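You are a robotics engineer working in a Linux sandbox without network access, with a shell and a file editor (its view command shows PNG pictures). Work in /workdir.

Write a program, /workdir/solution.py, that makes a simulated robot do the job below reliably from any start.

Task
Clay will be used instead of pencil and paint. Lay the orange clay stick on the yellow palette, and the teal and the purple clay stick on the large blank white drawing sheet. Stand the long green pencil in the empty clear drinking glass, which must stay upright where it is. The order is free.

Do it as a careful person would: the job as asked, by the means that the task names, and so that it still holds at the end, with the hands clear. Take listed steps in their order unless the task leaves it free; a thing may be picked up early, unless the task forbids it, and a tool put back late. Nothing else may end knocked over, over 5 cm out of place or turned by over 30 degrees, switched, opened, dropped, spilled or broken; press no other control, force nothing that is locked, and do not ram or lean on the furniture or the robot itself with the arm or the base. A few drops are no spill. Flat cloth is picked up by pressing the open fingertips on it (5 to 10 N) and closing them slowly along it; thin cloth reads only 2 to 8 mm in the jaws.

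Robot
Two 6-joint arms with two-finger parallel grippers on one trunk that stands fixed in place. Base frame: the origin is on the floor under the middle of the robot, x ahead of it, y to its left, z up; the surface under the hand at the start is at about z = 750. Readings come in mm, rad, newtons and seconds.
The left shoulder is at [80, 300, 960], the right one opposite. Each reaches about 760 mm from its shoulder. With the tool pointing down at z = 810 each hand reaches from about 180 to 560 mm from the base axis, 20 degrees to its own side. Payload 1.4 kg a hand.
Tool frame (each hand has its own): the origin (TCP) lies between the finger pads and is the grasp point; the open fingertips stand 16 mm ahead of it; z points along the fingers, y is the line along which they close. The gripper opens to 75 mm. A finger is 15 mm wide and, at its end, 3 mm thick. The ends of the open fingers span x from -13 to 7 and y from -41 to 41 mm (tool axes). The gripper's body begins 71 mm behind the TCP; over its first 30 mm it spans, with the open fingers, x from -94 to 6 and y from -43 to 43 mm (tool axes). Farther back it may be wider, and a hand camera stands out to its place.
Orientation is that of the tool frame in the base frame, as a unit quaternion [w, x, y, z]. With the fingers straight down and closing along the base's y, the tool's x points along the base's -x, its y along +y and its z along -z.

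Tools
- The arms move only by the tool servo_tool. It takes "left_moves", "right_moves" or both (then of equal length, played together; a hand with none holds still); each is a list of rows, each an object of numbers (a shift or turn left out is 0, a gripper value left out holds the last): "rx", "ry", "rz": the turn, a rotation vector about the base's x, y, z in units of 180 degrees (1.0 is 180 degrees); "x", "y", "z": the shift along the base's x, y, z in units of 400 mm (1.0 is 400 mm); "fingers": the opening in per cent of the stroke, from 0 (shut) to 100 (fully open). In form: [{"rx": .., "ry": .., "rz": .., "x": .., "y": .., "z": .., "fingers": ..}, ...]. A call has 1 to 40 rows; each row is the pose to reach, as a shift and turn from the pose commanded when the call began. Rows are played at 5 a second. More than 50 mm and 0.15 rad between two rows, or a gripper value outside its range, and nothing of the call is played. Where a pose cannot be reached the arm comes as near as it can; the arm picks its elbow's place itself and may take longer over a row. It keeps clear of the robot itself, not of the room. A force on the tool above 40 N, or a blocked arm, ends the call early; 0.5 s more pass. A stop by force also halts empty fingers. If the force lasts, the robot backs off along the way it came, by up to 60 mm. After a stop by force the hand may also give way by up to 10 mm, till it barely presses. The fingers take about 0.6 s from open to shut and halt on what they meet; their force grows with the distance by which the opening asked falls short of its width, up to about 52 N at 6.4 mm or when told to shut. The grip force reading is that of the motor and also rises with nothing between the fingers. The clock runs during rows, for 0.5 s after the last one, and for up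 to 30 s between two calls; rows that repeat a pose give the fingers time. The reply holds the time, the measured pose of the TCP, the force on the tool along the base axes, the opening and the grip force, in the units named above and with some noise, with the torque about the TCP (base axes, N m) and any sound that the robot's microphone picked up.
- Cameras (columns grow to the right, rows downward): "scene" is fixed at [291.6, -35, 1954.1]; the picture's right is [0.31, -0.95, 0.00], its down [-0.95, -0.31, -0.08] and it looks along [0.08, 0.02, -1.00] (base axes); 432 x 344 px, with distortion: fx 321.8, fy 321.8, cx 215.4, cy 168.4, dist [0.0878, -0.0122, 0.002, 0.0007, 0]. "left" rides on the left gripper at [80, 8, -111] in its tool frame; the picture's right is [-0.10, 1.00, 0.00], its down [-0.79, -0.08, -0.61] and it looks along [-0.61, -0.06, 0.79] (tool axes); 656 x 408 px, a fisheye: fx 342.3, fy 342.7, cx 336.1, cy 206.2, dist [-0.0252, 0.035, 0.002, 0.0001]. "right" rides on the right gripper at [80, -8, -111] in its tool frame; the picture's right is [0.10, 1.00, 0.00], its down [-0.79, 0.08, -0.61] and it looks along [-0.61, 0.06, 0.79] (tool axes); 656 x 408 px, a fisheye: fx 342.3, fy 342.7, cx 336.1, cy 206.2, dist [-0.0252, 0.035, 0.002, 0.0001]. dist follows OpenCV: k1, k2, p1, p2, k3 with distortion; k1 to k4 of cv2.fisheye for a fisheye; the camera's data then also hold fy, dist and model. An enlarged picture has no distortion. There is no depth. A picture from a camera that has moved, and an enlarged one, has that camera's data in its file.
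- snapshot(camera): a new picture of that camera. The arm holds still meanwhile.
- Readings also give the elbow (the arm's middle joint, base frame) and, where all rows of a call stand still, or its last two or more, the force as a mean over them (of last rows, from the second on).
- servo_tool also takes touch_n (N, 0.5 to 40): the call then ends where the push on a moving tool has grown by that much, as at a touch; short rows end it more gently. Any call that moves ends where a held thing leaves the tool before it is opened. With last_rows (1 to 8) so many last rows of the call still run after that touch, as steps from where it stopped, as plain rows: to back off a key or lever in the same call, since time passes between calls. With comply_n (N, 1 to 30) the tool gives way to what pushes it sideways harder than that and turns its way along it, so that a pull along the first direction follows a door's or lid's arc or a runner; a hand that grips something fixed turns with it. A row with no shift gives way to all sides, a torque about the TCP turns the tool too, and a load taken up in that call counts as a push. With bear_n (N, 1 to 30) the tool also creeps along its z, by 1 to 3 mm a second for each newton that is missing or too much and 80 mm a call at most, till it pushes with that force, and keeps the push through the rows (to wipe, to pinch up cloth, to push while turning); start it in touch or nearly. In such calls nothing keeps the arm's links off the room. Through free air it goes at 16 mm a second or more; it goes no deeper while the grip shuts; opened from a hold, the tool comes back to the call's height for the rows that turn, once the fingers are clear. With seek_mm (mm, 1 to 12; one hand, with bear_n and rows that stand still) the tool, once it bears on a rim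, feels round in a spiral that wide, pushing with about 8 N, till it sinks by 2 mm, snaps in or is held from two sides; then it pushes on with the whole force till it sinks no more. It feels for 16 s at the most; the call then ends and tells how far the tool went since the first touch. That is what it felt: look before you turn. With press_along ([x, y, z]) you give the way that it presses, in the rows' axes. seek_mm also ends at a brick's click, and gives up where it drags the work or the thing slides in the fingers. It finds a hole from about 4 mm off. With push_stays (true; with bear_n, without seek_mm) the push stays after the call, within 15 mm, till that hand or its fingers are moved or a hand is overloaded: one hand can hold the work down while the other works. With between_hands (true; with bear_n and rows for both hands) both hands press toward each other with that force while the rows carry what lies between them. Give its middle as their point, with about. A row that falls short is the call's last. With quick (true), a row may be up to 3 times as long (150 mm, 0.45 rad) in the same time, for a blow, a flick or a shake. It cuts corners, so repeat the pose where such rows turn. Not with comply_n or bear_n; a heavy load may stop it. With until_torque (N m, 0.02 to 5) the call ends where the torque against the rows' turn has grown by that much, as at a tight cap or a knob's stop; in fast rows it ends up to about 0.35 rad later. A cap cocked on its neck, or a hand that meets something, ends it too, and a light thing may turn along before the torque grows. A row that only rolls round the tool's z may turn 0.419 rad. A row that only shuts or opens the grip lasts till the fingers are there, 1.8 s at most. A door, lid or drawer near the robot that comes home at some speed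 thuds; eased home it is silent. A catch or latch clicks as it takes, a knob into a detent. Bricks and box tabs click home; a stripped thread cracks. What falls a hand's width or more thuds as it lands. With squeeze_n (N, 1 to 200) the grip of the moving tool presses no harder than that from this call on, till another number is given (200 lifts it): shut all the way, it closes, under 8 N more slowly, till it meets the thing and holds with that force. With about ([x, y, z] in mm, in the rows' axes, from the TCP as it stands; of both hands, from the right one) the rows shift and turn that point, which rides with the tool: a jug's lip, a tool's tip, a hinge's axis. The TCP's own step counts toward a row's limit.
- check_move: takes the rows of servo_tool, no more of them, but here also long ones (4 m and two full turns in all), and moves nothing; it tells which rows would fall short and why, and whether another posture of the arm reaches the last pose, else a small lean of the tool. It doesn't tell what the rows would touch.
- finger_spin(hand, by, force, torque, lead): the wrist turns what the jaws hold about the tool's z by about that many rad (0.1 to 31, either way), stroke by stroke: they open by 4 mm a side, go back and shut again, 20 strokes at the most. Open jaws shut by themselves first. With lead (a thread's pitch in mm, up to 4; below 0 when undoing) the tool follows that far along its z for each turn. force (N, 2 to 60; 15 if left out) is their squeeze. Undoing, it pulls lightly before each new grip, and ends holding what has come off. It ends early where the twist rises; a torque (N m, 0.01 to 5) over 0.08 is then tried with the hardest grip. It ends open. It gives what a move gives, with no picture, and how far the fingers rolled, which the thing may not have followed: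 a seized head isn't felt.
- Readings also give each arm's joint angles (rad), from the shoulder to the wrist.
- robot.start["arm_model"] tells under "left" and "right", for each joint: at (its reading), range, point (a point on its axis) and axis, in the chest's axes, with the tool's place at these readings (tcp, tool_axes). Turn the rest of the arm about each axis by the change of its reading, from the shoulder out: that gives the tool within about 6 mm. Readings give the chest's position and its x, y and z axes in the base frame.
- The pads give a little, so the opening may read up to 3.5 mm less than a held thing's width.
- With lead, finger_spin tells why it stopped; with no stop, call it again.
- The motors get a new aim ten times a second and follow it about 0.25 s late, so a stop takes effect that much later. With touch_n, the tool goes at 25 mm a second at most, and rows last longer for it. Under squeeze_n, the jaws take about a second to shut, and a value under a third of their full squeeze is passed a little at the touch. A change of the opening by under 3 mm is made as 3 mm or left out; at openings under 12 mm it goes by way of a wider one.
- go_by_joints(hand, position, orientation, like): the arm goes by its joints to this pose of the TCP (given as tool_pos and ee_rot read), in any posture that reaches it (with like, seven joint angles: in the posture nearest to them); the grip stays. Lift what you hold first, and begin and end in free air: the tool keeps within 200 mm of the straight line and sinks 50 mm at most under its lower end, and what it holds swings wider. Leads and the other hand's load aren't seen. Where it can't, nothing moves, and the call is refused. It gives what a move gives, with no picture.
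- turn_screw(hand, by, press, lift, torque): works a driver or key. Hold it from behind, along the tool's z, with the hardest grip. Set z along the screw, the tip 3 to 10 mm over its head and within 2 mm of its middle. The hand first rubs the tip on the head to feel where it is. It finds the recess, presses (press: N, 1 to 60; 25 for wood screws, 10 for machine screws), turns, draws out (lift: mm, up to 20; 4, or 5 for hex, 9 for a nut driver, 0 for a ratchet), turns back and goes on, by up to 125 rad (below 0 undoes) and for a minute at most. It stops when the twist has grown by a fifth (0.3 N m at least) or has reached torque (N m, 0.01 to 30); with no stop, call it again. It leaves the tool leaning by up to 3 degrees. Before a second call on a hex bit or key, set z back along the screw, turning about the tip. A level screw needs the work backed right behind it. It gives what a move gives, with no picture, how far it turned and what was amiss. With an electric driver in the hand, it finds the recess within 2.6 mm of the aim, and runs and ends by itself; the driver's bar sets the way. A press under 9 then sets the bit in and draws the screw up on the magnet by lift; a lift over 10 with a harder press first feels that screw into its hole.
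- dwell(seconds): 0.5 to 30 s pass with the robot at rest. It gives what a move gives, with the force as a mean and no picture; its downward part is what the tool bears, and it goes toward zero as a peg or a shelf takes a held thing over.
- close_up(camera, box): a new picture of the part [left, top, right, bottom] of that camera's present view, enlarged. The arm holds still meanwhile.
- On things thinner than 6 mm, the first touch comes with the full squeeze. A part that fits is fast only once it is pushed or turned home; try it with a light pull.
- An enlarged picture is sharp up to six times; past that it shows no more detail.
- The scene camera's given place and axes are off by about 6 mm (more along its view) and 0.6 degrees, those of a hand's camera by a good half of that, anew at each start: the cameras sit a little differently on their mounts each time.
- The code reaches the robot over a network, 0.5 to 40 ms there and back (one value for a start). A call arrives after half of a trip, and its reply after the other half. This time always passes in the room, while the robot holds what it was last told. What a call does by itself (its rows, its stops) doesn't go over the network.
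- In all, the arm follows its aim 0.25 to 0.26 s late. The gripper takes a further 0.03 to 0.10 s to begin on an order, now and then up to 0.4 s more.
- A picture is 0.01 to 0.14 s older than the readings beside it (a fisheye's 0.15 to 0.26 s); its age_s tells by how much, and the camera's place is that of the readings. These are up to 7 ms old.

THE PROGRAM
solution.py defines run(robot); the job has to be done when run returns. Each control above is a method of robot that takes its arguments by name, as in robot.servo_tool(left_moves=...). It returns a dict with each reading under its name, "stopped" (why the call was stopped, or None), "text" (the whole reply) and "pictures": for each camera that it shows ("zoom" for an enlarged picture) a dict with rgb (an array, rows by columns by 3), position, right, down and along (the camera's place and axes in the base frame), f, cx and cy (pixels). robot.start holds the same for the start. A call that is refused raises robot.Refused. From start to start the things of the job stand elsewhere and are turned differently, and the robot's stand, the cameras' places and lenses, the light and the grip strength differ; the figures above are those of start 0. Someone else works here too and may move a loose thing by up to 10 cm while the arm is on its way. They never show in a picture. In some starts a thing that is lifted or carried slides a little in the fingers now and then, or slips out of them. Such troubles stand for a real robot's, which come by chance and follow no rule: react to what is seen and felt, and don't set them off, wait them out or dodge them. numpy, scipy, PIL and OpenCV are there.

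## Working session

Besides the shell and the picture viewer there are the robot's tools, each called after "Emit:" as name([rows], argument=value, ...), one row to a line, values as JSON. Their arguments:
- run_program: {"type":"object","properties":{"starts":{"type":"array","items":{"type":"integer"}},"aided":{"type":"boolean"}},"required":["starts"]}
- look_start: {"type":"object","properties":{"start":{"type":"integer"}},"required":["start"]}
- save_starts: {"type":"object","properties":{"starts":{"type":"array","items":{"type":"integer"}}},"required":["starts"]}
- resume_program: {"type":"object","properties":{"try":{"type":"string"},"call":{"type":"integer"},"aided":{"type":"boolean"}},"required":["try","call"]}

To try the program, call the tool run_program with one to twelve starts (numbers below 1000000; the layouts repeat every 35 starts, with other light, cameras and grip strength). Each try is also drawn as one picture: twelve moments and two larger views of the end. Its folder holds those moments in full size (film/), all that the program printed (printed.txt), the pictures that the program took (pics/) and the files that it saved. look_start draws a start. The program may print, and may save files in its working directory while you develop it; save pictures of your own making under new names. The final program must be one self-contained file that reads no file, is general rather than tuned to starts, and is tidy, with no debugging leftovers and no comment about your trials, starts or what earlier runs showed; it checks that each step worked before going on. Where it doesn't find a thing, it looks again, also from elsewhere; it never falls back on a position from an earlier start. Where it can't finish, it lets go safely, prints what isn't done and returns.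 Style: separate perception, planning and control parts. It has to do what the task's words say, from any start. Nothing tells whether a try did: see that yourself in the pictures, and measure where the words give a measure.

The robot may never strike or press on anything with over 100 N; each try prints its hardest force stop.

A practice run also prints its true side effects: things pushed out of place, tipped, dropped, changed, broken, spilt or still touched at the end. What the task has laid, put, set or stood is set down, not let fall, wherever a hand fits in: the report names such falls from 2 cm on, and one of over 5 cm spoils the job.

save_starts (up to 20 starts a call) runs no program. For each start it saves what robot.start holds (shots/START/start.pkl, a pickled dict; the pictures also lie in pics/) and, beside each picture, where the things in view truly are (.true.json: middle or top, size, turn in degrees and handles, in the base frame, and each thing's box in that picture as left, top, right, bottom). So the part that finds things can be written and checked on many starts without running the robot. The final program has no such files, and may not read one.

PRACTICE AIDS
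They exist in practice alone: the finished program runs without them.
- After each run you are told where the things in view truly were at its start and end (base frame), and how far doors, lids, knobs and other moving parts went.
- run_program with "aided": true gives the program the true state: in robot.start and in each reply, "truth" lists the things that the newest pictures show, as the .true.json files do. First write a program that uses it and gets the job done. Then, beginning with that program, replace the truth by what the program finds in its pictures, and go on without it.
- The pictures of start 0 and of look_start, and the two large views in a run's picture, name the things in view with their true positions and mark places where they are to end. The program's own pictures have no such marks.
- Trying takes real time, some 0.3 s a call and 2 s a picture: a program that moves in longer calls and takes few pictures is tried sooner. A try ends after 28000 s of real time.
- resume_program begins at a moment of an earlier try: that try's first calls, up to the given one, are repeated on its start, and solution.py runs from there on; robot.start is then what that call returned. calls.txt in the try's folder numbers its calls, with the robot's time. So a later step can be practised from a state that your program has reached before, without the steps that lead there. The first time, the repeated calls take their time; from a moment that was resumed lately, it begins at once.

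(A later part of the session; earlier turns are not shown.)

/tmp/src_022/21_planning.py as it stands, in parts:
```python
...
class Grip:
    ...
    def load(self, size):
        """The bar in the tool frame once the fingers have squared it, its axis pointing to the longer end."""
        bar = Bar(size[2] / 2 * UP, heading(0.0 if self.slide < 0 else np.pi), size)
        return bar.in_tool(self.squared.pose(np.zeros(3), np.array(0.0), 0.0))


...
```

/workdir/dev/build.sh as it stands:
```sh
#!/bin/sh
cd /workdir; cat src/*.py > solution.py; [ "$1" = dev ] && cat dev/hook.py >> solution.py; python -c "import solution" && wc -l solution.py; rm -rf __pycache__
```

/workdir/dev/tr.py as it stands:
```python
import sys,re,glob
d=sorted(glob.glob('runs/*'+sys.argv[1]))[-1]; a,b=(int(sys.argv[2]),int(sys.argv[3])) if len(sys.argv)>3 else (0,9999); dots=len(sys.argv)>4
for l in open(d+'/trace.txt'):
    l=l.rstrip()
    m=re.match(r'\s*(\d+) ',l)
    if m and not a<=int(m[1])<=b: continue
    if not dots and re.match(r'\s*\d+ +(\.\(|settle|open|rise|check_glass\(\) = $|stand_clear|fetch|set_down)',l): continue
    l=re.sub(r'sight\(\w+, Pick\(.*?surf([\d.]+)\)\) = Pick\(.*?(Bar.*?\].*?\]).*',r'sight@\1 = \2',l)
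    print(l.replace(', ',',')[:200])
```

Emit:
run_program(starts=[392071,268911,79038])

```text
start 392071: the program ran to its end; ended at 284 s after 236 calls; force stops 0; side effects: none; picture: runs/024_start392071/film.png
truly, at the start (base frame, mm): clay stick middle [530.0, 190.0, 755.0]; paint palette middle [472.0, -65.0, 756.0], turned 22.0 degrees; clay stick middle [450.0, 430.0, 755.0]; drawing sheet middle [269.0, 360.0, 750.0], its own corners [[360.0, 518.0, 750.0], [151.0, 498.0, 750.0], [179.0, 202.0, 750.0], [388.0, 222.0, 750.0]], 100% lying open; clay stick middle [220.0, 560.0, 755.0]; pencil middle [375.0, 179.0, 753.0], turned 3.0 degrees; water glass middle [509.0, 247.0, 816.0], turned -10.0 degrees; mobile phone middle [374.0, 107.0, 754.0], turned -173.0 degrees; phone power button middle [366.0, 71.0, 754.0], slid to -0.0 (shut 0.0, open 1.0); phone volume button middle [336.0, 67.0, 754.0], slid to -0.0 (shut 0.0, open 1.0); sketch book middle [480.0, -592.0, 959.0], turned 92.0 degrees; sketch book middle [510.0, -598.0, 941.0], turned 90.0 degrees; paper sheet middle [566.0, 579.0, 751.0], its own corners [[685.0, 717.0, 750.0], [475.0, 737.0, 751.0], [449.0, 441.0, 755.0], [657.0, 421.0, 750.0]], 100% lying open; paper sheet middle [630.0, 555.0, 750.0], its own corners [[754.0, 688.0, 750.0], [546.0, 717.0, 751.0], [505.0, 423.0, 750.0], [713.0, 394.0, 750.0]], 100% lying open; pale paper sheet middle [486.0, 635.0, 750.0], its own corners [[637.0, 736.0, 750.0], [441.0, 811.0, 750.0], [334.0, 534.0, 750.0], [530.0, 458.0, 750.0]], 100% lying open; paint box middle [735.0, 305.0, 758.0], turned 92.0 degrees
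truly, at the end (base frame, mm): clay stick middle [468.0, -96.0, 767.0]; paint palette middle [474.0, -66.0, 756.0], turned 22.0 degrees; clay stick middle [310.0, 295.0, 755.0]; drawing sheet middle [260.0, 358.0, 750.0], its own corners [[348.0, 517.0, 750.0], [139.0, 493.0, 750.0], [172.0, 198.0, 750.0], [381.0, 222.0, 750.0]], 100% lying open; clay stick middle [266.0, 389.0, 755.0]; pencil middle [516.0, 263.0, 848.0], turned -99.0 degrees; water glass middle [509.0, 247.0, 816.0], turned -10.0 degrees; sea shell middle [235.0, -575.0, 946.0], turned 98.0 degrees; jar candle middle [345.0, -580.0, 979.0], turned 180.0 degrees; sketch book middle [480.0, -592.0, 959.0], turned 92.0 degrees; sketch book middle [510.0, -598.0, 941.0], turned 90.0 degrees; modelling clay box middle [394.0, 670.0, 760.0], turned -175.0 degrees; clay tray middle [394.0, 670.0, 754.0], slid to -0.0 (shut 0.0, open 150.0)
truly, parts that move: phone power button slides from 0 (shut) to 1 (open) mm: -0 at the start, -0 to -0 on the way, -0 at the end; phone volume button slides from 0 (shut) to 1 (open) mm: -0 at the start, -0 to -0 on the way, -0 at the end; clay tray slides from 0 (shut) to 150 (open) mm: -0 at the start, -0 to -0 on the way, -0 at the end; clay box flap turns from 0 (shut) to 170 (open) degrees: 0 at the start, 0 to 0 on the way, 0 at the end
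calls 236 real 450s

start 268911: the program ran to its end; ended at 239 s after 221 calls; force stops 0; side effects: none; picture: runs/024_start268911/film.png
truly, at the start (base frame, mm): clay stick middle [474.0, -205.0, 755.0]; paint palette middle [294.0, -322.0, 756.0], turned 116.0 degrees; clay stick middle [587.0, 21.0, 755.0]; drawing sheet middle [410.0, 99.0, 750.0], its own corners [[585.0, 147.0, 750.0], [423.0, 281.0, 750.0], [234.0, 52.0, 750.0], [396.0, -82.0, 750.0]], 100% lying open; clay stick middle [516.0, 276.0, 755.0]; pencil middle [515.0, -83.0, 753.0], turned -130.0 degrees; water glass middle [550.0, -161.0, 816.0], turned 1.0 degrees; water jug middle [589.0, -405.0, 815.0], turned 175.0 degrees; mobile phone middle [305.0, -153.0, 754.0], turned 142.0 degrees; phone power button middle [273.0, -174.0, 754.0], slid to -0.0 (shut 0.0, open 1.0); phone volume button middle [250.0, -155.0, 754.0], slid to -0.0 (shut 0.0, open 1.0); paint box middle [700.0, -269.0, 758.0], turned 47.0 degrees; modelling clay box middle [717.0, 231.0, 760.0], turned 140.0 degrees; pale paper sheet middle [757.0, 141.0, 750.0], its own corners [[935.0, 105.0, 750.0], [850.0, 297.0, 750.0], [579.0, 176.0, 750.0], [664.0, -16.0, 750.0]], 100% lying open; clay box flap middle [778.0, 180.0, 759.0], turned to 0.0 degrees (shut 0.0, open 170.0); art brush middle [803.0, -293.0, 755.0], turned 47.0 degrees
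truly, at the end (base frame, mm): clay stick middle [311.0, -314.0, 767.0]; paint palette middle [294.0, -322.0, 756.0], turned 116.0 degrees; clay stick middle [416.0, 99.0, 755.0]; drawing sheet middle [417.0, 104.0, 750.0], its own corners [[593.0, 148.0, 750.0], [434.0, 285.0, 750.0], [240.0, 60.0, 750.0], [400.0, -77.0, 750.0]], 100% lying open; clay stick middle [461.0, 170.0, 755.0]; pencil middle [563.0, -154.0, 847.0], turned 33.0 degrees; water glass middle [550.0, -161.0, 816.0], turned 1.0 degrees; phone volume button middle [250.0, -155.0, 754.0], slid to -0.0 (shut 0.0, open 1.0); mobile phone middle [305.0, -153.0, 754.0], turned 142.0 degrees; water jug middle [589.0, -405.0, 815.0], turned 175.0 degrees
truly, parts that move: phone power button slides from 0 (shut) to 1 (open) mm: -0 at the start, -0 to -0 on the way, -0 at the end; phone volume button slides from 0 (shut) to 1 (open) mm: -0 at the start, -0 to -0 on the way, -0 at the end; clay box flap turns from 0 (shut) to 170 (open) degrees: 0 at the start, 0 to 0 on the way, 0 at the end; clay tray slides from 0 (shut) to 150 (open) mm: -0 at the start, -0 to -0 on the way, -0 at the end
calls 221 real 389s

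start 79038: the program ran to its end; ended at 402 s after 371 calls; force stops 0; side effects: none; picture: runs/024_start79038/film.png
truly, at the start (base frame, mm): clay stick middle [439.0, -241.0, 755.0]; paint palette middle [290.0, -366.0, 756.0], turned 28.0 degrees; clay stick middle [552.0, -14.0, 755.0]; drawing sheet middle [374.0, 64.0, 750.0], its own corners [[550.0, 112.0, 750.0], [388.0, 245.0, 750.0], [199.0, 16.0, 750.0], [361.0, -117.0, 750.0]], 100% lying open; clay stick middle [481.0, 240.0, 755.0]; pencil middle [414.0, -81.0, 753.0], turned 44.0 degrees; water glass middle [516.0, -206.0, 816.0], turned 79.0 degrees; water jug middle [554.0, -440.0, 815.0], turned 175.0 degrees; mobile phone middle [269.0, -189.0, 754.0], turned 142.0 degrees; phone power button middle [238.0, -209.0, 754.0], slid to -0.0 (shut 0.0, open 1.0); phone volume button middle [215.0, -190.0, 754.0], slid to -0.0 (shut 0.0, open 1.0); paint box middle [665.0, -304.0, 758.0], turned 47.0 degrees; modelling clay box middle [681.0, 195.0, 760.0], turned 140.0 degrees; clay tray middle [682.0, 195.0, 754.0], slid to -0.0 (shut 0.0, open 150.0); clay box flap middle [743.0, 144.0, 759.0], turned to 0.0 degrees (shut 0.0, open 170.0); pale paper sheet middle [722.0, 105.0, 750.0], its own corners [[900.0, 70.0, 750.0], [815.0, 262.0, 750.0], [543.0, 141.0, 750.0], [629.0, -51.0, 750.0]], 100% lying open
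truly, at the end (base frame, mm): clay stick middle [294.0, -398.0, 767.0]; paint palette middle [286.0, -366.0, 756.0], turned 28.0 degrees; clay stick middle [372.0, 46.0, 755.0]; drawing sheet middle [381.0, 62.0, 750.0], its own corners [[553.0, 119.0, 750.0], [384.0, 243.0, 750.0], [208.0, 4.0, 750.0], [378.0, -120.0, 750.0]], 100% lying open; clay stick middle [428.0, 130.0, 755.0]; pencil middle [516.0, -223.0, 847.0], turned 65.0 degrees; water glass middle [516.0, -206.0, 816.0], turned 79.0 degrees; phone power button middle [238.0, -209.0, 754.0], slid to -0.0 (shut 0.0, open 1.0); phone volume button middle [215.0, -190.0, 754.0], slid to -0.0 (shut 0.0, open 1.0); mobile phone middle [269.0, -189.0, 754.0], turned 142.0 degrees; water jug middle [554.0, -440.0, 815.0], turned 175.0 degrees
truly, parts that move: phone power button slides from 0 (shut) to 1 (open) mm: -0 at the start, -0 to -0 on the way, -0 at the end; phone volume button slides from 0 (shut) to 1 (open) mm: -0 at the start, -0 to -0 on the way, -0 at the end; clay tray slides from 0 (shut) to 150 (open) mm: -0 at the start, -0 to -0 on the way, -0 at the end; clay box flap turns from 0 (shut) to 170 (open) degrees: 0 at the start, 0 to 0 on the way, 0 at the end
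Looking again: the hand does not get to its place.
Looking again: the pencil's low end is not to be seen.
Looking again: the hand does not get to its place.
calls 371 real 680s
```

```bash
cd /workdir && dev/build.sh && cmp solution.py /tmp/solution_022.py && echo "clean build restored"; grep -n '!!' runs/024_start79038/trace.txt | cut -c1-120; python dev/tr.py 024_start79038 150 400 | cut -c1-190
```

```text
1853 solution.py
clean build restored
291:233    !! the hand does not get to its place
292:233   !! the hand does not get to its place
293:233  !! the hand does not get to its place
325:254    !! the pencil's low end is not to be seen
326:254   !! the pencil's low end is not to be seen
327:254  !! the pencil's low end is not to be seen
356:276    !! the hand does not get to its place
357:276   !! the hand does not get to its place
358:276  !! the hand does not get to its place
150    = -0.0
153 survey()
162  =  or[301.0,-401.0] te[373.0,51.0] pu[433.0,133.0] gr[417.0,-81.0] pa[295.0,-387.0] sh[380.0,68.0] V[521.2,-206.2] V[544.6,-446.5] stands=False
162 choose() = Pick(green,right,cost40.2,c82,Bar[416.6,-80.9,755.0][0.72,0.7,0.0],s-62 p40 r0 y0 m13 surf750.0)
163  travel(right,P[333.4,-161.5,832.4]tilt40)
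165   = 0
165  sight@750.0 = Bar[416.2,-85.9,752.1][0.71,0.71,0.0]
166  check_glass() =
170  sight@748.6 = Bar[420.6,-81.0,750.8][0.7,0.71,0.0]
171  touch_down(P[370.7,-131.3,764.1]tilt40,4.5,25.0)
180   = -3.9
180  sight@743.4 = Bar[444.2,-58.5,742.9][0.7,0.71,0.0]
183  sight@741.4 = Bar[430.1,-70.2,744.7][0.7,0.71,0.0]
184  touch_down(P[380.3,-120.5,757.9]tilt40,4.5,25.0)
192   = 2.5
192  sight(right,Pick(green,right,cost40.2,c82,Bar[430.1,-70.2,744.7][0.7,0.71,0.0],s-62 p40 r0 y0 m13 surf743.6)) =
196  sight@743.6 = Bar[429.1,-74.3,746.8][0.71,0.71,0.0]
197  touch_down(P[379.0,-124.5,760.1]tilt40,4.5,25.0)
206   = 0.4
206  sight(right,Pick(green,right,cost40.2,c82,Bar[429.1,-74.3,746.8][0.71,0.71,0.0],s-62 p40 r0 y0 m13 surf743.7)) =
209  sight@743.7 = Bar[429.6,-74.3,746.2][0.71,0.71,0.0]
210  touch_down(P[379.5,-124.4,759.4]tilt40,4.5,25.0)
218   = 1.3
218  sight@743.9 = Bar[445.2,-57.1,740.6][0.7,0.71,0.0]
219  recalibrate([22.0,14.7,-11.0]) =
219  grip(Bar[-49.8,0.0,59.1][-0.77,0.0,0.64]) =  gap 5.9 F 20.6
223 stand_pencil(right)
223  aim_pencil(right)
223   check_glass() =
224   travel(right,P[522.1,-204.3,1097.4]tilt52,P[493.4,-221.7,1088.9]tilt61,P[512.1,-204.7,1095.8]tilt52,P[466.2,-221.3,1077.8]tilt66)
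226    = 0
227   measure(right)
228    find_end(Bar[533.8,-192.9,1009.3][0.1,-0.0,-0.99]) = [581.9,-184.6,935.2]
228    =  Bar[-42.5,16.2,63.9][-0.66,0.24,0.71] low [585.2,-184.1,926.6] V[542.8,-191.1]
233    !! the hand does not get to its place
233   !! the hand does not get to its place
233  !! the hand does not get to its place
234 survey()
242  =  or[323.0,-387.0] te[398.0,60.0] pu[454.0,144.0] pa[317.0,-372.0] sh[407.0,78.0] V[542.5,-191.2] V[566.5,-431.8] stands=False
242 stand_pencil(right)
242  aim_pencil(right)
242   check_glass() =
243   travel(right,P[459.6,-228.6,1074.3]tilt61,P[534.2,-258.1,1086.6]tilt31,P[460.1,-182.2,1079.1]tilt65,P[459.2,-211.8,1077.4]tilt62)
244    = 0
245   measure(right)
246    find_end(Bar[502.2,-216.0,995.0][0.43,0.27,-0.86]) = [578.1,-178.6,931.0]
246    =  Bar[-40.2,1.0,68.5][-0.62,0.02,0.78] low [572.3,-181.7,937.8] V[542.9,-190.8]
248   measure(right)
249    find_end(Bar[503.3,-214.9,994.6][0.43,0.27,-0.86]) = [550.6,-177.9,930.3]
249    =  Bar[-41.4,-7.5,67.0][-0.64,-0.11,0.76] low [553.8,-175.6,925.2] V[543.3,-188.9]
250   measure(right)
251    find_end(Bar[503.5,-215.3,994.0][0.43,0.27,-0.86]) = [544.9,-211.0,929.9]
251    =  Bar[-34.5,-6.4,72.2][-0.54,-0.1,0.84] low [553.9,-208.1,914.4] V[543.3,-188.9]
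253   measure(right)
254    find_end(Bar[502.8,-215.5,997.1][0.44,0.26,-0.86]) =
254    !! the pencil's low end is not to be seen
254   !! the pencil's low end is not to be seen
254  !! the pencil's low end is not to be seen
255 survey()
263  =  or[323.0,-387.0] te[398.0,60.0] pu[454.0,144.0] pa[317.0,-372.0] sh[407.0,78.0] V[542.5,-191.2] V[566.7,-431.8] stands=False
263 stand_pencil(right)
263  aim_pencil(right)
263   check_glass() =
264   travel(right,P[467.4,-230.1,1080.5]tilt50,P[479.3,-201.1,1090.2]tilt41,P[492.4,-200.9,1094.8]tilt40,P[466.6,-201.2,1084.7]tilt41)
265    = 0
267   measure(right)
268    find_end(Bar[503.2,-205.9,998.1][0.44,0.17,-0.88]) = [577.5,-227.8,932.3]
268    =  Bar[-47.2,7.9,61.4][-0.73,0.12,0.68] low [576.1,-227.7,934.0] V[542.9,-190.8]
270   measure(right)
271    find_end(Bar[502.5,-205.1,994.7][0.44,0.16,-0.88]) = [549.5,-195.8,929.0]
271    =  Bar[-48.1,13.4,59.1][-0.74,0.2,0.64] low [556.1,-194.1,918.3] V[542.5,-191.2]
276    !! the hand does not get to its place
276   !! the hand does not get to its place
276  !! the hand does not get to its place
277 survey()
285  =  or[323.0,-387.0] te[398.0,60.0] pu[454.0,144.0] pa[317.0,-372.0] sh[407.0,78.0] V[542.5,-191.2] V[566.5,-431.8] stands=False
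285 put_back(right)
285  travel(right,P[384.1,-119.3,800.7]tilt40,P[384.1,-119.3,800.7]tilt40,P[429.4,-106.0,806.8]tilt40)
286   = 0
286   touch_down(P[384.1,-119.3,760.7]tilt40,2.0,3.0)
294    = 0.7
297 survey()
305  =  or[323.0,-387.0] te[397.0,63.0] pu[455.0,146.0] gr[441.0,-67.0] pa[317.0,-372.0] sh[405.0,79.0] V[542.5,-191.2] V[566.6,-431.7] stands=False
305 choose() = Pick(green,left,cost40.7,c74,Bar[440.6,-67.3,755.0][-0.73,-0.68,-0.0],s62 p0 r7 y0 m13 surf750.0)
306  travel(left,P[391.2,-100.1,847.4]tilt7)
307   = 0
307  sight@750.0 = Bar[404.0,-102.5,753.6][-0.74,-0.68,0.0]
308  survey()
316   =  gr[441.0,-67.0] or[323.0,-387.0] te[397.0,63.0] pu[455.0,146.0] pa[317.0,-372.0] sh[405.0,79.0] V[542.5,-191.2] V[566.5,-431.8] stands=False
316  recalibrate([-24.0,-22.6,0.0]) =
316  travel(left,P[367.2,-122.7,847.4]tilt7)
317   = 0
317  sight@750.0 = Bar[404.6,-102.7,753.6][-0.74,-0.67,0.0]
318  check_glass() =
321  sight@750.1 = Bar[404.6,-97.2,754.0][-0.74,-0.68,0.0]
322  touch_down(P[360.7,-135.8,766.4]tilt7,4.5,25.0)
333   = 4.7
333  sight@755.2 = Bar[408.3,-92.4,759.0][-0.74,-0.68,0.0]
334  recalibrate([-8.7,-2.0,4.0]) =
335  grip(Bar[63.8,0.0,12.5][1.0,0.0,0.0]) =  gap 6.7 F 26.0
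339 stand_pencil(left)
339  aim_pencil(left)
339   check_glass() =
340   travel(left,P[508.2,-176.4,1081.7]tilt100,P[506.6,-176.7,1081.8]tilt100,P[522.8,-176.7,1081.3]tilt98,P[470.4,-241.2,1079.6]tilt99)
342    = 0
344   measure(left)
345    find_end(Bar[510.5,-199.8,1007.1][0.0,-0.18,-0.98]) = [508.2,-223.0,933.8]
345    =  Bar[63.6,-1.9,16.9][1.0,-0.03,0.07] low [508.0,-227.1,917.4] V[510.2,-215.5]
347   measure(left)
348    find_end(Bar[512.3,-198.0,1005.1][0.0,-0.17,-0.99]) = [510.0,-208.9,931.6]
348    =  Bar[63.6,-2.9,15.9][1.0,-0.04,0.05] low [509.7,-211.9,912.6] V[509.8,-215.9]
348   = Ins(az188 lean[0. 0.] swing0 tilt[-10.   0.])
351  touch_down(P[508.2,-203.3,916.9]tilt87,2.0,18.0)
357   = 9.6
362 survey()
371  =  or[290.0,-411.0] te[365.0,37.0] pu[422.0,121.0] pa[284.0,-396.0] sh[374.0,54.0] V[510.0,-215.0] V[533.9,-456.4] stands=True
371 wind_up()
```

```bash
cd /workdir && python dev/tr.py 024_start79038 171 180 d | cut -c1-150; python dev/tr.py 024_start79038 218 233 d | cut -c1-150; python dev/tr.py 024_start79038 264 276 d | cut -c1-150; cat dev/pics.py; ls runs/024_start79038/pics | grep png | awk -F_ '$1>160 && $1<275' | tr '\n' ' '
```

```text
171  touch_down(P[370.7,-131.3,764.1]tilt40,4.5,25.0)
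171   settle(P[370.7,-131.3,774.1]tilt40,3.5)
171    .(P[370.7,-131.3,774.1]tilt40,8.0) =  err[-0.7,0.3,0.5] at z774.6 F[-2.9,-2.6,3.1] gap 33.3
172   .(P[370.4,-131.2,771.6]tilt40,8.0) =  err[1.0,-0.1,0.2] at z771.8 F[-2.4,-1.4,2.2] gap 33.3
173   .(P[371.1,-131.3,768.8]tilt40,8.0) =  err[1.4,0.5,0.7] at z769.5 F[-2.2,-1.3,3.8] gap 33.3
174   .(P[371.6,-131.1,766.5]tilt40,8.0) =  err[2.0,1.2,1.9] at z768.4 F[-1.1,-0.6,3.0] gap 33.3
175   .(P[373.6,-129.9,765.4]tilt41,8.0) =  err[0.1,-0.3,-0.4] at z765.0 F[0.6,-0.2,2.3] gap 33.3
176   .(P[372.2,-130.8,762.0]tilt40,8.0) =  err[1.0,0.9,1.0] at z763.0 F[1.3,0.8,2.3] gap 33.3
177   .(P[372.0,-130.6,760.0]tilt41,8.0) =  err[0.1,0.0,0.4] at z760.4 F[0.5,-0.8,3.3] gap 33.3
178   .(P[371.4,-131.0,757.4]tilt41,8.0) =  err[0.8,0.3,2.8] at z760.2 F[-1.3,-2.1,8.2] gap 33.3
179   .(P[372.2,-130.7,763.0]tilt41,8.0) =  err[0.0,-0.1,-2.7] at z760.3 F[-1.3,-0.9,4.4] gap 33.3
180   = -3.9
180  sight@743.4 = Bar[444.2,-58.5,742.9][0.7,0.71,0.0]
218   = 1.3
218  sight@743.9 = Bar[445.2,-57.1,740.6][0.7,0.71,0.0]
219  recalibrate([22.0,14.7,-11.0]) =
219  grip(Bar[-49.8,0.0,59.1][-0.77,0.0,0.64]) =  gap 5.9 F 20.6
221  settle(P[385.1,-119.7,801.3]tilt42,7)
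221   .(P[385.1,-119.7,801.3]tilt42,8.0) =  err[-8.3,-4.9,-8.2] at z793.1 F[-0.1,0.1,-3.5] gap 5.9
222   .(P[385.1,-119.7,801.3]tilt42,8.0) =  err[-0.7,-1.2,-1.1] at z800.2 F[-0.4,-0.6,-2.6] gap 5.9
223 stand_pencil(right)
223  aim_pencil(right)
223   check_glass() =
224   travel(right,P[522.1,-204.3,1097.4]tilt52,P[493.4,-221.7,1088.9]tilt61,P[512.1,-204.7,1095.8]tilt52,P[466.2,-221.3,1077.8]tilt66)
224    .(path->P[384.4,-120.9,1060.0]tilt41) =  err[4.5,1.8,7.0] at z1067.0 F[-5.0,-1.0,-4.3] gap 5.9
225    .(path->P[522.1,-204.3,1097.4]tilt52) =  err[-1.2,2.1,-0.0] at z1097.4 F[-9.0,3.2,-3.8] gap 5.9
226    = 0
226   settle(P[522.1,-204.3,1082.4]tilt52,4)
226    .(P[522.1,-204.3,1082.4]tilt52,8.0) =  err[0.5,-1.1,2.4] at z1084.8 F[1.9,0.7,1.5] gap 5.9
227   measure(right)
228    find_end(Bar[533.8,-192.9,1009.3][0.1,-0.0,-0.99]) = [581.9,-184.6,935.2]
228    =  Bar[-42.5,16.2,63.9][-0.66,0.24,0.71] low [585.2,-184.1,926.6] V[542.8,-191.1]
228   settle(P[524.5,-203.3,1084.0]tilt45,4)
228    .(P[524.5,-203.3,1084.0]tilt45,8.0) =  err[-2.1,-2.1,0.2] at z1084.2 F[-1.1,-0.8,-0.7] gap 5.9
229    .(P[524.5,-203.3,1084.0]tilt45,8.0) =  err[-2.5,-1.1,-0.9] at z1083.1 F[-3.8,1.0,-1.2] gap 5.9
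230    .(P[524.5,-203.3,1084.0]tilt45,8.0) =  err[-2.7,-0.7,-2.0] at z1082.0 F[3.1,-1.1,1.9] gap 5.9
231    .(P[524.5,-203.3,1084.0]tilt45,8.0) =  err[-2.6,0.6,-3.4] at z1080.6 F[-0.4,-0.4,0.2] gap 5.9
232    .(P[521.9,-202.7,1080.6]tilt47,8.0) =  err[0.0,0.0,0.0] at z1080.6 F[0.2,-1.0,1.2] gap 5.9
233    !! the hand does not get to its place
233   !! the hand does not get to its place
233  !! the hand does not get to its place
264   travel(right,P[467.4,-230.1,1080.5]tilt50,P[479.3,-201.1,1090.2]tilt41,P[492.4,-200.9,1094.8]tilt40,P[466.6,-201.2,1084.7]tilt41)
264    .(path->P[467.4,-230.1,1080.5]tilt50) =  err[-0.1,-3.8,0.0] at z1080.5 F[-7.8,1.6,-3.6] gap 5.9
265    = 0
265   settle(P[467.4,-230.1,1065.5]tilt50,4)
265    .(P[467.4,-230.1,1065.5]tilt50,8.0) =  err[3.6,1.0,3.3] at z1068.8 F[4.0,-2.3,2.6] gap 5.9
266    .(P[467.4,-230.1,1065.5]tilt50,8.0) =  err[1.4,1.0,1.3] at z1066.8 F[0.6,0.0,2.2] gap 5.9
267   measure(right)
268    find_end(Bar[503.2,-205.9,998.1][0.44,0.17,-0.88]) = [577.5,-227.8,932.3]
268    =  Bar[-47.2,7.9,61.4][-0.73,0.12,0.68] low [576.1,-227.7,934.0] V[542.9,-190.8]
268   settle(P[471.7,-231.8,1063.7]tilt56,4)
268    .(P[471.7,-231.8,1063.7]tilt56,8.0) =  err[-5.2,3.1,-4.3] at z1059.4 F[-8.7,5.6,-3.8] gap 5.9
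269    .(P[471.7,-231.8,1063.7]tilt56,8.0) =  err[-0.1,1.6,-2.1] at z1061.6 F[-5.5,2.0,-2.5] gap 5.9
270   measure(right)
271    find_end(Bar[502.5,-205.1,994.7][0.44,0.16,-0.88]) = [549.5,-195.8,929.0]
271    =  Bar[-48.1,13.4,59.1][-0.74,0.2,0.64] low [556.1,-194.1,918.3] V[542.5,-191.2]
271   settle(P[472.2,-232.4,1063.5]tilt57,4)
271    .(P[472.2,-232.4,1063.5]tilt57,8.0) =  err[-0.7,2.2,-1.9] at z1061.6 F[-2.1,0.7,-1.5] gap 5.9
272    .(P[472.2,-232.4,1063.5]tilt57,8.0) =  err[-0.3,2.4,-2.2] at z1061.3 F[-1.8,1.0,-0.1] gap 5.9
273    .(P[472.2,-232.4,1063.5]tilt57,8.0) =  err[0.1,2.7,-2.3] at z1061.2 F[2.3,-1.1,1.2] gap 5.9
274    .(P[472.2,-232.4,1063.5]tilt57,8.0) =  err[-1.1,3.5,-2.3] at z1061.2 F[-3.4,2.8,-0.8] gap 5.9
275    .(P[471.1,-228.9,1061.2]tilt57,8.0) =  err[0.0,0.0,0.0] at z1061.2 F[-1.8,1.1,-0.4] gap 5.9
276    !! the hand does not get to its place
276   !! the hand does not get to its place
276  !! the hand does not get to its place
"""pictures of a run by call index (as in trace.txt)"""
import glob,pickle,cv2,numpy as np,sys
def run(suffix):
    d=sorted(glob.glob('/workdir/runs/*'+suffix))[-1]; L=pickle.load(open(d+'/log.pkl','rb'))
    fs=[f for f in sorted(glob.glob(d+'/pics/*.png'),key=lambda f:int(f.split('/')[-1].split('_')[0])) if not f.split('/')[-1].startswith('000')]
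    idx=[i for i,l in enumerate(L) if l[2]['pictures']]; assert len(idx)==len(fs),(len(idx),len(fs))
    def pic(i):
        p=dict(list(L[i][2]['pictures'].values())[0]); p['rgb']=cv2.imread(fs[idx.index(i)])[...,::-1].copy(); return p
    def state(i): return next(l[2] for l in L[i::-1] if l[0]=='servo_tool')
    return L,pic,state
if __name__=='__main__':
    from show import tile
    ims=[];lab=[]
    for a in sys.argv[3:]:
        s,ii=a.split(':'); L,pic,_=run(s)
        for i in ii.split(','): ims.append(pic(int(i))['rgb'][...,::-1].copy()); lab.append(f'{s[-7:]}:{i}')
    tile(ims,int(sys.argv[1]),int(sys.argv[2]),labels=lab)
164_right.png 165_zoom.png 180_zoom.png 181_zoom.png 182_zoom.png 183_zoom.png 184_zoom.png 185_zoom.png 186_zoom.png 191_right.png 192_zoom.png 196_right.png 207_right.png 210_right.png 220_right.png 224_right.png 235_right.png 238_right.png 247_right.png 253_zoom.png 258_zoom.png 266_zoom.png 267_zoom.png 268_zoom.png 269_zoom.png 270_zoom.png 271_zoom.png 272_zoom.png 273_zoom.png 
```

```bash
cd /workdir && grep -n "^def \|^class " src/10_perception.py; awk '/^def fit_outline/,/^def [a-eg-z]/' src/10_perception.py | head -75; awk '/^def find_pencil_end/,/^def shows/' src/10_perception.py
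```

```text
14:class Picture:
71:def colour_mask(rgb, colour, sheen=0.0):
78:def disc(radius):
82:def blank_mask(rgb):
88:def pale_mask(rgb):
93:def largest_patch(mask):
98:def peak(scores):
102:def onto_plane(camera, points, z):
107:class TopView:
166:def bar_kernel(length, width, angle, step):
174:def match_bar(mask, seen, length, width, angle, step):
185:def main_axis(points):
189:def coloured_length(size):
193:def find_bar(view, colour, least_score=0.5, sheen=0.25):
216:def fit_bar(view, points, rough):
228:def coloured_corners(bar):
237:def patch_extent(picture, colour, expected):
256:def fit_outline(picture, colour, bar, along):
282:def find_pencil_end(picture, pencil):
299:def pencil_stands_in(view, glass):
308:def shows_pencil_in(picture, glass):
315:def is_free(view, stick, colour):
323:def area_of(view, mask, z):
329:def find_palette(view):
336:def wide_parts(mask, radius):
342:def find_clutter(view):
349:def bare_table(view):
355:def widest_blank(view, among):
361:def offset_between(view, reference, point):
374:def edge_pair(slope, length, width, play):
383:def sheet_scores(slope, taken, doubt, angle, step, play):
400:def find_sheet(view, table, expected, play=0):
418:def find_glass(view, least_score=0.55):
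437:def find_jugs(view, camera):
449:class Scene:
545:class Eyes:
def fit_outline(picture, colour, bar, along):
    """The bar as a hand's camera shows it from close by, or None if no patch near the given bar has its outline.

    The hand's true tilt and height are not well known, so the bar may lie higher and aslant to that camera.
    The result is levelled about the point that lies so far along its axis.
    """
    extent = patch_extent(picture, colour, picture.outline(coloured_corners(bar)))
    if not extent:
        return None
    directions, reach, cut_off = extent
    spread = np.array([25.0, 25.0, 5.0, 0.3, 0.06, 1.0])

    def changed(shift, yaw, slope):
        axis = unit(heading(azimuth_of(bar.axis) + yaw) + slope * UP)
        return Bar(bar.at(along) + shift - along * axis, axis, bar.size)

    def misses(values):
        *shift, yaw, slope, blur = values * spread
        excess = (picture.project(coloured_corners(changed(shift, yaw, slope))) @ directions.T).max(0) + blur - reach
        return np.r_[np.where(cut_off, np.minimum(excess, 0), excess) / 2.5, values]

    best = least_squares(misses, np.zeros(len(spread)), loss="soft_l1", f_scale=1.5)
    *shift, yaw, _, _ = best.x * spread
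    return changed(shift, yaw, 0.0) if (best.fun ** 2).sum() < 45 else None


def find_pencil_end(picture, pencil):
    """The lower end of the green of a pencil that is held roughly as given, its axis pointing down."""
    expected = pencil.at(PENCIL_GREEN / 2)
    view = TopView.around(expected, 110, 0.7, picture)
    mask = view.mask("upright green", sheen=0.5)
    shaft = onto_plane(picture.position, pencil.at(np.linspace(-0.5, 0.5, 12) * PENCIL_GREEN), expected[2])
    labels, count = ndimage.label(cv2.dilate(mask.astype(np.uint8), disc(1.5 / view.step)))
    blobs = [view.points((labels == label) & mask) for label in range(1, count + 1)]
    blobs = [blob for blob in blobs if len(blob) * view.step ** 2 > 30]
    if not blobs:
        return None
    blob = min(blobs, key=lambda points: norm(points[:, None] - shaft).min(1).mean() - np.sqrt(len(points)) * view.step)
    along = (blob - shaft[0]) @ unit(blob.mean(0) - shaft[0] + shaft[-1] - shaft[0])
    end = blob[along > np.percentile(along, 99) - 0.8 * PENCIL_SIZE[1]].mean(0)
    return end if norm(end - expected) < 60 else None


def pencil_stands_in(view, glass):
def find_pencil_end(picture, pencil):
    """The lower end of the green of a pencil that is held roughly as given, its axis pointing down."""
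    expected = pencil.at(PENCIL_GREEN / 2)
    view = TopView.around(expected, 110, 0.7, picture)
    mask = view.mask("upright green", sheen=0.5)
    shaft = onto_plane(picture.position, pencil.at(np.linspace(-0.5, 0.5, 12) * PENCIL_GREEN), expected[2])
    labels, count = ndimage.label(cv2.dilate(mask.astype(np.uint8), disc(1.5 / view.step)))
    blobs = [view.points((labels == label) & mask) for label in range(1, count + 1)]
    blobs = [blob for blob in blobs if len(blob) * view.step ** 2 > 30]
    if not blobs:
        return None
    blob = min(blobs, key=lambda points: norm(points[:, None] - shaft).min(1).mean() - np.sqrt(len(points)) * view.step)
    along = (blob - shaft[0]) @ unit(blob.mean(0) - shaft[0] + shaft[-1] - shaft[0])
    end = blob[along > np.percentile(along, 99) - 0.8 * PENCIL_SIZE[1]].mean(0)
    return end if norm(end - expected) < 60 else None


def pencil_stands_in(view, glass):
    """Whether green leans over the glass's rim, and reaches no farther out than a pencil that stands in it."""
    mask = view.mask("upright green")
    labels, _ = ndimage.label(cv2.dilate(mask.astype(np.uint8), disc(5 / view.step)))
    touching = np.unique(view.grid.sample(labels, glass.rim_points(64)))
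    distances = norm(view.points(mask & np.isin(labels, touching[touching > 0])) - glass.rim)
    return len(distances) * view.step ** 2 > 60 and distances.max() < 3 * glass.radius


def shows_pencil_in(picture, glass):
```

```bash
cd /workdir && python dev/pics.py 4 260 024_start79038:165,170,180,183,192,218,227,245,248,250,267,270 && python - <<'E'
import pickle,numpy as np,sys
sys.path.insert(0,'dev'); import lib
S=lib.load()
L=pickle.load(open('runs/024_start79038/log.pkl','rb'))
from scipy.spatial.transform import Rotation as Ro
def R(r):
    w,x,y,z=r['right_ee_rot']; return Ro.from_quat([x,y,z,w])
for i in [225,226,228,229,230,231,266,268,269,271,272,273,274]:
    n,k,r=L[i]
    if n!='servo_tool': continue
    row=k['right_moves'][-1]
    prev=next(l[2] for l in L[i-1::-1] if l[0]=='servo_tool')
    print(i,'cmd',np.round([180*row[a] for a in('rx','ry','rz')],1),'got',np.round(np.degrees((R(r)*R(prev).inv()).as_rotvec()),1),'q',r['right_joint angles'],r['text'][:0], r['right_torque'])
print(L[229][2]['text'][:400])
E
```

```text
225 cmd [  63.5   97.9 -104. ] got [  63.4   97.1 -103.8] q [-0.124, 0.511, 0.0, 1.108, 1.253, 0.703, 1.778]  [-0.05, -0.01, -0.06]
226 cmd [ 0.5  0.4 -0.2] got [ 0.4  0.6 -0.5] q [-0.133, 0.511, 0.0, 1.161, 1.208, 0.698, 1.782]  [-0.04, 0.03, -0.01]
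228 cmd [-3.4 15.3  0.8] got [-1.2 10.2  0.1] q [-0.126, 0.661, 0.0, 0.871, 1.524, 0.744, 1.778]  [0.08, 0.01, 0.04]
229 cmd [-2.1  5.1  0.8] got [-0.1  0.6 -0. ] q [-0.122, 0.665, 0.0, 0.867, 1.531, 0.745, 1.782]  [0.05, -0.02, 0.02]
230 cmd [-2.   4.5  0.9] got [-0.   0.4  0. ] q [-0.12, 0.67, 0.0, 0.862, 1.538, 0.747, 1.784]  [0.09, 0.02, 0.0]
231 cmd [-2.   4.1  0.9] got [-0.5  0.2  0.1] q [-0.117, 0.67, 0.0, 0.862, 1.536, 0.756, 1.789]  [0.09, -0.03, 0.06]
266 cmd [0.2 0.7 0.3] got [0.3 0.7 0.1] q [-0.199, 0.305, 0.0, 1.473, 1.038, 0.745, 1.22]  [-0.04, 0.02, -0.04]
268 cmd [10.8 13.3  8. ] got [10.4 13.4  8.1] q [-0.218, 0.614, 0.0, 1.127, 1.532, 0.602, 0.981]  [-0.11, 0.05, -0.01]
269 cmd [ 0.4 -0.  -0.2] got [ 0.4 -0.3 -0.6] q [-0.222, 0.627, 0.0, 1.107, 1.527, 0.592, 0.991]  [-0.08, -0.02, 0.02]
271 cmd [1.2 5.1 1.5] got [-0.  -0.1  0.1] q [-0.222, 0.627, 0.0, 1.105, 1.529, 0.592, 0.991]  [-0.07, -0.01, -0.02]
272 cmd [1.2 5.2 1.4] got [ 0.   0.1 -0.1] q [-0.22, 0.627, 0.0, 1.107, 1.525, 0.592, 0.997]  [-0.05, -0.04, 0.01]
273 cmd [1.2 5.1 1.5] got [ 0.1  0.2 -0.2] q [-0.22, 0.625, 0.0, 1.108, 1.522, 0.592, 1.004]  [-0.04, 0.02, 0.04]
274 cmd [1.1 4.9 1.8] got [0.2 0.8 0.1] q [-0.22, 0.628, 0.0, 1.107, 1.536, 0.59, 1.004]  [-0.11, 0.02, 0.02]
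t: 239.3
left_tool_pos: [211.3, 299.6, 986.5]
left_ee_rot: [-0.001, 0.001, 1.0, 0.001]
left_wrist_force: [1.3, -0.4, 0.1]
left_torque: [0.01, 0.02, 0.01]
left_finger_gap: 32.5
left_gripper_force: 0.0
left_joint angles: [0.003, -0.291, 0.0, 2.047, 1.388, 1.573, 0.002]
left_elbow: [4.0, 300.1, 1213.1]
right_tool_pos: [522.0, -204.4, 1083.1]
right_ee_rot: [-0.271, 0.737, 0.544, 0.297]
right_wrist_for
```

View /workdir/viz/a.png

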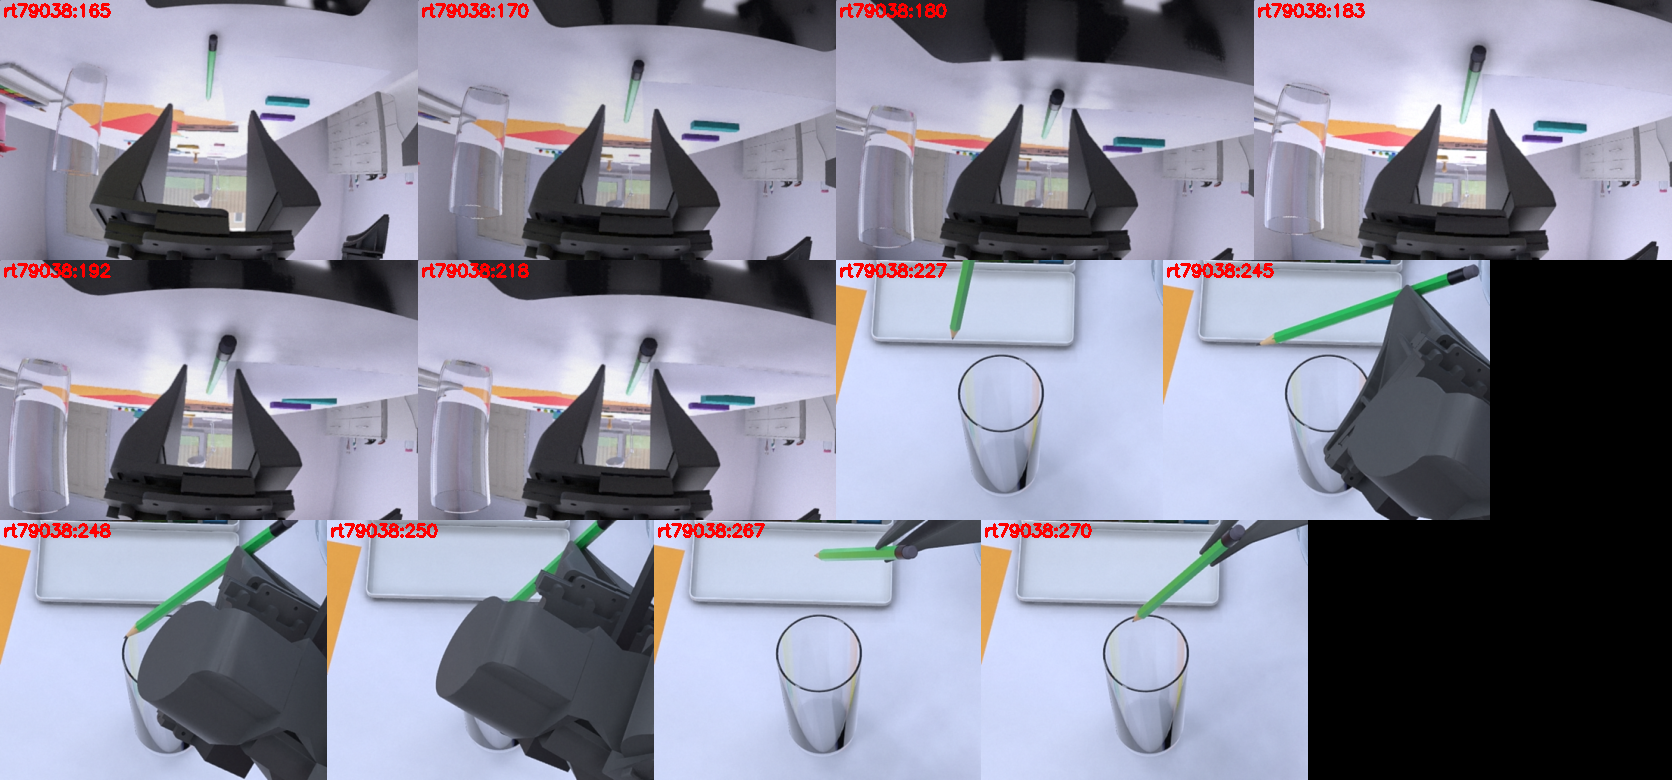

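```bash
cd /workdir && sed -n 14,100p src/10_perception.py; sed -n 107,163p src/10_perception.py; sed -n 545,590p src/10_perception.py
```

```text
class Picture:
    """A white-balanced camera picture with its geometry and a mask of what the robot itself hides."""

    def __init__(self, data, shift=0.0):
        self.position = np.array(data["position"], float) + shift
        self.axes = np.array([data["right"], data["down"], data["along"]], float)
        self.focal = np.array([data["f"], data.get("fy", data["f"])])
        self.middle = np.array([data["cx"], data["cy"]])
        self.fisheye = data.get("model") == "fisheye"
        self.dist = np.array(data.get("dist", np.zeros(5)), float)
        rgb = np.asarray(data["rgb"], np.float32)
        lightness = rgb.min(2)
        white = np.median(rgb[lightness >= np.percentile(lightness, 75)], 0)
        self.rgb = rgb / np.maximum(white, 1)
        self.size = np.array(rgb.shape[1::-1])
        self.hidden = np.zeros(rgb.shape[:2], np.uint8)

    def project(self, points):
        local = (points - self.position) @ self.axes.T
        k = self.dist
        if self.fisheye:
            angle = np.arctan2(norm(local[..., :2]), local[..., 2])[..., None]
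            flat = unit(local[..., :2]) * angle * np.polyval([*k[::-1], 1], angle ** 2)
        else:
            flat = local[..., :2] / np.maximum(local[..., 2:], 1e-3)
            square = np.minimum((flat ** 2).sum(-1, keepdims=True), 2.0)
            skew = k[[3, 2]]
            flat = flat * (np.polyval([k[4], k[1], k[0], 1], square) + 2 * (flat @ skew)[..., None]) + square * skew
        return np.clip(self.middle + self.focal * flat, -1e4, 1e4)

    def shows(self, points, border=0):
        pixels = self.project(points)
        return ((pixels >= border) & (pixels <= self.size - 1 - border)).all(-1)

    def box_at(self, pixel, zoom):
        """The part of the picture round that pixel, as close_up takes it."""
        size = self.size / zoom
        low = np.clip(pixel - size / 2, 0, self.size - size)
        return [int(v) for v in (*low, *(low + size))]

    def hide_balls(self, centres, radii):
        sizes = radii * self.focal[0] / np.maximum((centres - self.position) @ self.axes[2], 50)
        for pixel, size in zip(self.project(centres), sizes):
            cv2.circle(self.hidden, (int(pixel[0]), int(pixel[1])), int(size), 1, -1)

    def outline(self, points):
        hull = cv2.convexHull(self.project(points).astype(np.int32))
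        return cv2.fillConvexPoly(np.zeros_like(self.hidden), hull, 1)

    def hide_gripper(self, parts):
        """Hide the dark pixels on and near the given convex parts."""
        near = cv2.dilate(np.max([self.outline(part) for part in parts], 0), np.ones((31, 31), np.uint8))
        smooth = cv2.blur(self.rgb, (3, 3))
        dark = (smooth.max(2) < 0.6) & (np.ptp(smooth, axis=2) < 0.14)
        self.hidden |= cv2.dilate(near & dark, np.ones((5, 5), np.uint8))


def colour_mask(rgb, colour, sheen=0.0):
    """Where the picture has that colour, which a sheen may have made paler by the given share."""
    low, high, saturation = COLOURS[colour]
    hue, sat, value = cv2.split(cv2.cvtColor(rgb, cv2.COLOR_RGB2HSV))
    return (hue > low) & (hue < high) & (sat > saturation * (1 - sheen)) & (value > 0.25)


def disc(radius):
    return cv2.getStructuringElement(cv2.MORPH_ELLIPSE, (2 * int(round(radius)) + 1,) * 2)


def blank_mask(rgb):
    """Where the surface is as white as the table or the sheet."""
    smooth = cv2.blur(rgb, (3, 3))
    return (smooth.min(2) > 0.72) & (np.ptp(smooth, axis=2) < 0.12)


def pale_mask(rgb):
    """Where the surface is white, or white in a shadow."""
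    return (rgb.min(2) > 0.35) & (np.ptp(rgb, axis=2) < 0.2)


def largest_patch(mask):
    labels, _ = ndimage.label(mask)
    return labels == 1 + np.bincount(labels.ravel(), minlength=2)[1:].argmax()


def peak(scores):
    return np.array(np.unravel_index(scores.argmax(), scores.shape))

class TopView:
    """A level plane seen from above, pieced together from pictures."""

    def __init__(self, low, high, z, step, pictures):
        self.grid, self.step = Grid(np.array([low[0], low[1], z], float), step), step
        self.shape = tuple(np.ceil((np.array(high[:2]) - low[:2]) / step).astype(int))
        self.rgb = np.ones(self.shape + (3,), np.float32)
        self.slope = np.zeros(self.shape + (2,), np.float32)
        self.weight = np.zeros(self.shape, np.float32)
        for picture in pictures:
            self.add(picture)

    @classmethod
    def whole(cls, z, *pictures):
        return cls(*WORKSPACE, z, 1.25, pictures)

    @classmethod
    def around(cls, point, half, step, picture):
        return cls(point - half, point + half, point[2], step, [picture])

    @property
    def seen(self):
        return self.weight > 0

    def sees(self, points):
        return self.grid.sample(self.seen, points)

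    def points(self, mask):
        return self.grid.point(np.argwhere(mask))

    def within(self, radius, point):
        return norm((self.grid.cells(self.shape) - point) * LEVEL) < radius

    def mask(self, colour, sheen=0.0):
        return colour_mask(self.rgb, colour, sheen) & self.seen

    def add(self, picture):
        """Take over the cells that lie nearer to the middle of this picture than of the earlier ones."""
        cells = self.grid.cells(self.shape)
        shown = 8 * np.argwhere(picture.shows(cells[::8, ::8]))
        if not len(shown):
            return
        window = tuple(slice(max(low - 8, 0), high + 9) for low, high in zip(shown.min(0), shown.max(0)))
        pixels = picture.project(cells[window]).astype(np.float32)
        rgb = cv2.remap(picture.rgb, pixels, None, cv2.INTER_LINEAR, borderMode=cv2.BORDER_REPLICATE)
        clear = cv2.remap(1 - picture.hidden, pixels, None, cv2.INTER_NEAREST) > 0
        inside = np.minimum(pixels, picture.size - 1 - pixels).min(-1)
        weight = np.minimum(cv2.distanceTransform(clear.astype(np.uint8), cv2.DIST_L2, 3), inside - 1)
        better = weight > self.weight[window]
        self.rgb[window][better], self.weight[window][better] = rgb[better], weight[better]
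        self.slope[window][better] = self._faint_slope(rgb, weight > 0)[better]

    def _faint_slope(self, rgb, valid):
        """The relative change of brightness per mm on white surfaces, zero elsewhere."""
        light = cv2.GaussianBlur(np.log(rgb[..., :2].mean(2) + 0.01), (0, 0), 2.0 / self.step)
        plain = cv2.erode((blank_mask(rgb) & valid).astype(np.uint8), disc(6 / self.step))
        return np.stack(np.gradient(light, self.step), -1) * plain[..., None]
class Eyes:
    """Takes the pictures. The scene camera's given place is corrected by a shift that the hands' cameras reveal."""

    def __init__(self, robot, hands):
        self.robot, self.hands, self.shift = robot, hands, np.zeros(3)

    @property
    def overview(self):
        return Picture(self.robot.start["pictures"]["scene"], self.shift)

    def workspace(self):
        """Points on the table that the hands may reach and the scene camera can show."""
        x, y = combinations(np.arange(WORKSPACE[0][0] + 90, WORKSPACE[1][0] - 80, 30.0),
                            np.arange(WORKSPACE[0][1] + 60, WORKSPACE[1][1] - 60, 30.0))
        points, overview = np.stack([x, y, np.full_like(x, TABLE_Z)], -1), self.overview
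        behind_plate = box_distance(onto_plane(overview.position, points, PLATE[1, 2]), PLATE) < 12
        return points[overview.shows(points, border=4) & ~behind_plate]

    def _enlarge(self, pixel, zoom):
        reply = self.robot.close_up(camera="scene", box=self.overview.box_at(pixel, zoom))
        picture = Picture(reply["pictures"]["zoom"], self.shift)
        picture.hidden |= picture.outline(np.array(list(product(*(PLATE + [[-5], [5]]).T))))
        return picture

    def _without_arms(self, picture, margin):
        for hand in self.hands:
            centres, radii = hand.balls(hand.arm.hand_balls(hand.gap))
            picture.hide_balls(centres, radii + margin)
        return picture

    def close_up(self, point, zoom):
        return self._without_arms(self._enlarge(self.overview.project(point), zoom), 8)

    def close_ups(self, points):
        """Enlarged parts of the scene camera's view that together show the points."""
        overview = self.overview
        middles = np.stack(combinations(*[[0.2, 0.5, 0.8]] * 2), -1) * overview.size
        needed = np.unique(norm((overview.project(points)[:, None] - middles) / overview.size).argmin(1))
        return [self._without_arms(self._enlarge(middle, 2.5), 14) for middle in middles[needed]]

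    def from_hand(self, hand):
        picture = Picture(self.robot.snapshot(camera=hand.name)["pictures"][hand.name])
        fingers = hand.arm.finger_points(hand.gap)
        picture.hide_gripper([hand.pose.p + finger @ hand.pose.R.T for finger in fingers])
        return picture
```

```bash
cd /workdir && awk '$4=="snapshot"||$4=="dwell"{printf "%s@%ds%s ",$1,$2,($4=="dwell"?"(dwell)":"")}' runs/023_start392071/calls.txt; echo; ls runs/023_start392071/pics | grep -v zoom | grep png | tr '\n' ' '
```

```text
18@25s 23@29s 31@34s 39@44s 65@67s 68@75s 72@85s 77@91s 85@96s 95@108s 119@132s 123@136s 132@143s 136@146s 146@153s 150@157s 159@163s 166@173s(dwell) 178@185s 189@200s 192@210s 196@215s 203@220s 206@222s 215@229s 218@231s 226@237s 229@239s 236@245s 250@260s 254@264s 262@270s 266@273s 275@280s 279@283s 287@289s 290@291s 299@298s 313@313s 317@317s 324@323s 327@325s 336@332s 339@334s 348@341s 351@343s 360@349s 373@367s 376@375s 381@380s 389@386s 393@389s 403@397s 407@400s 416@408s 421@412s 430@421s 444@447s 447@456s 459@472s 464@476s 472@482s 476@485s 485@492s 506@516s 517@527s 521@531s 529@537s 532@540s 541@546s 548@555s 572@577s 576@582s 584@588s 610@619s 
000_left.png 000_right.png 000_scene.png 021_left.png 027_left.png 036_left.png 046_left.png 076_left.png 080_left.png 085_left.png 091_left.png 100_left.png 112_left.png 139_left.png 143_left.png 153_left.png 157_left.png 168_left.png 173_left.png 182_left.png 204_left.png 216_left.png 220_left.png 224_left.png 231_left.png 235_left.png 244_left.png 247_left.png 256_left.png 259_left.png 266_left.png 281_left.png 286_left.png 294_left.png 298_left.png 308_left.png 312_left.png 320_left.png 324_left.png 333_left.png 348_left.png 352_left.png 359_left.png 362_left.png 372_left.png 375_left.png 384_left.png 387_left.png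 397_left.png 411_left.png 414_right.png 419_right.png 427_right.png 432_right.png 442_right.png 446_right.png 456_right.png 461_right.png 470_right.png 485_left.png 489_right.png 501_right.png 506_right.png 515_right.png 519_right.png 528_right.png 550_left.png 561_left.png 565_left.png 573_left.png 577_left.png 586_left.png 593_left.png 618_left.png 622_left.png 630_left.png 657_left.png 
```

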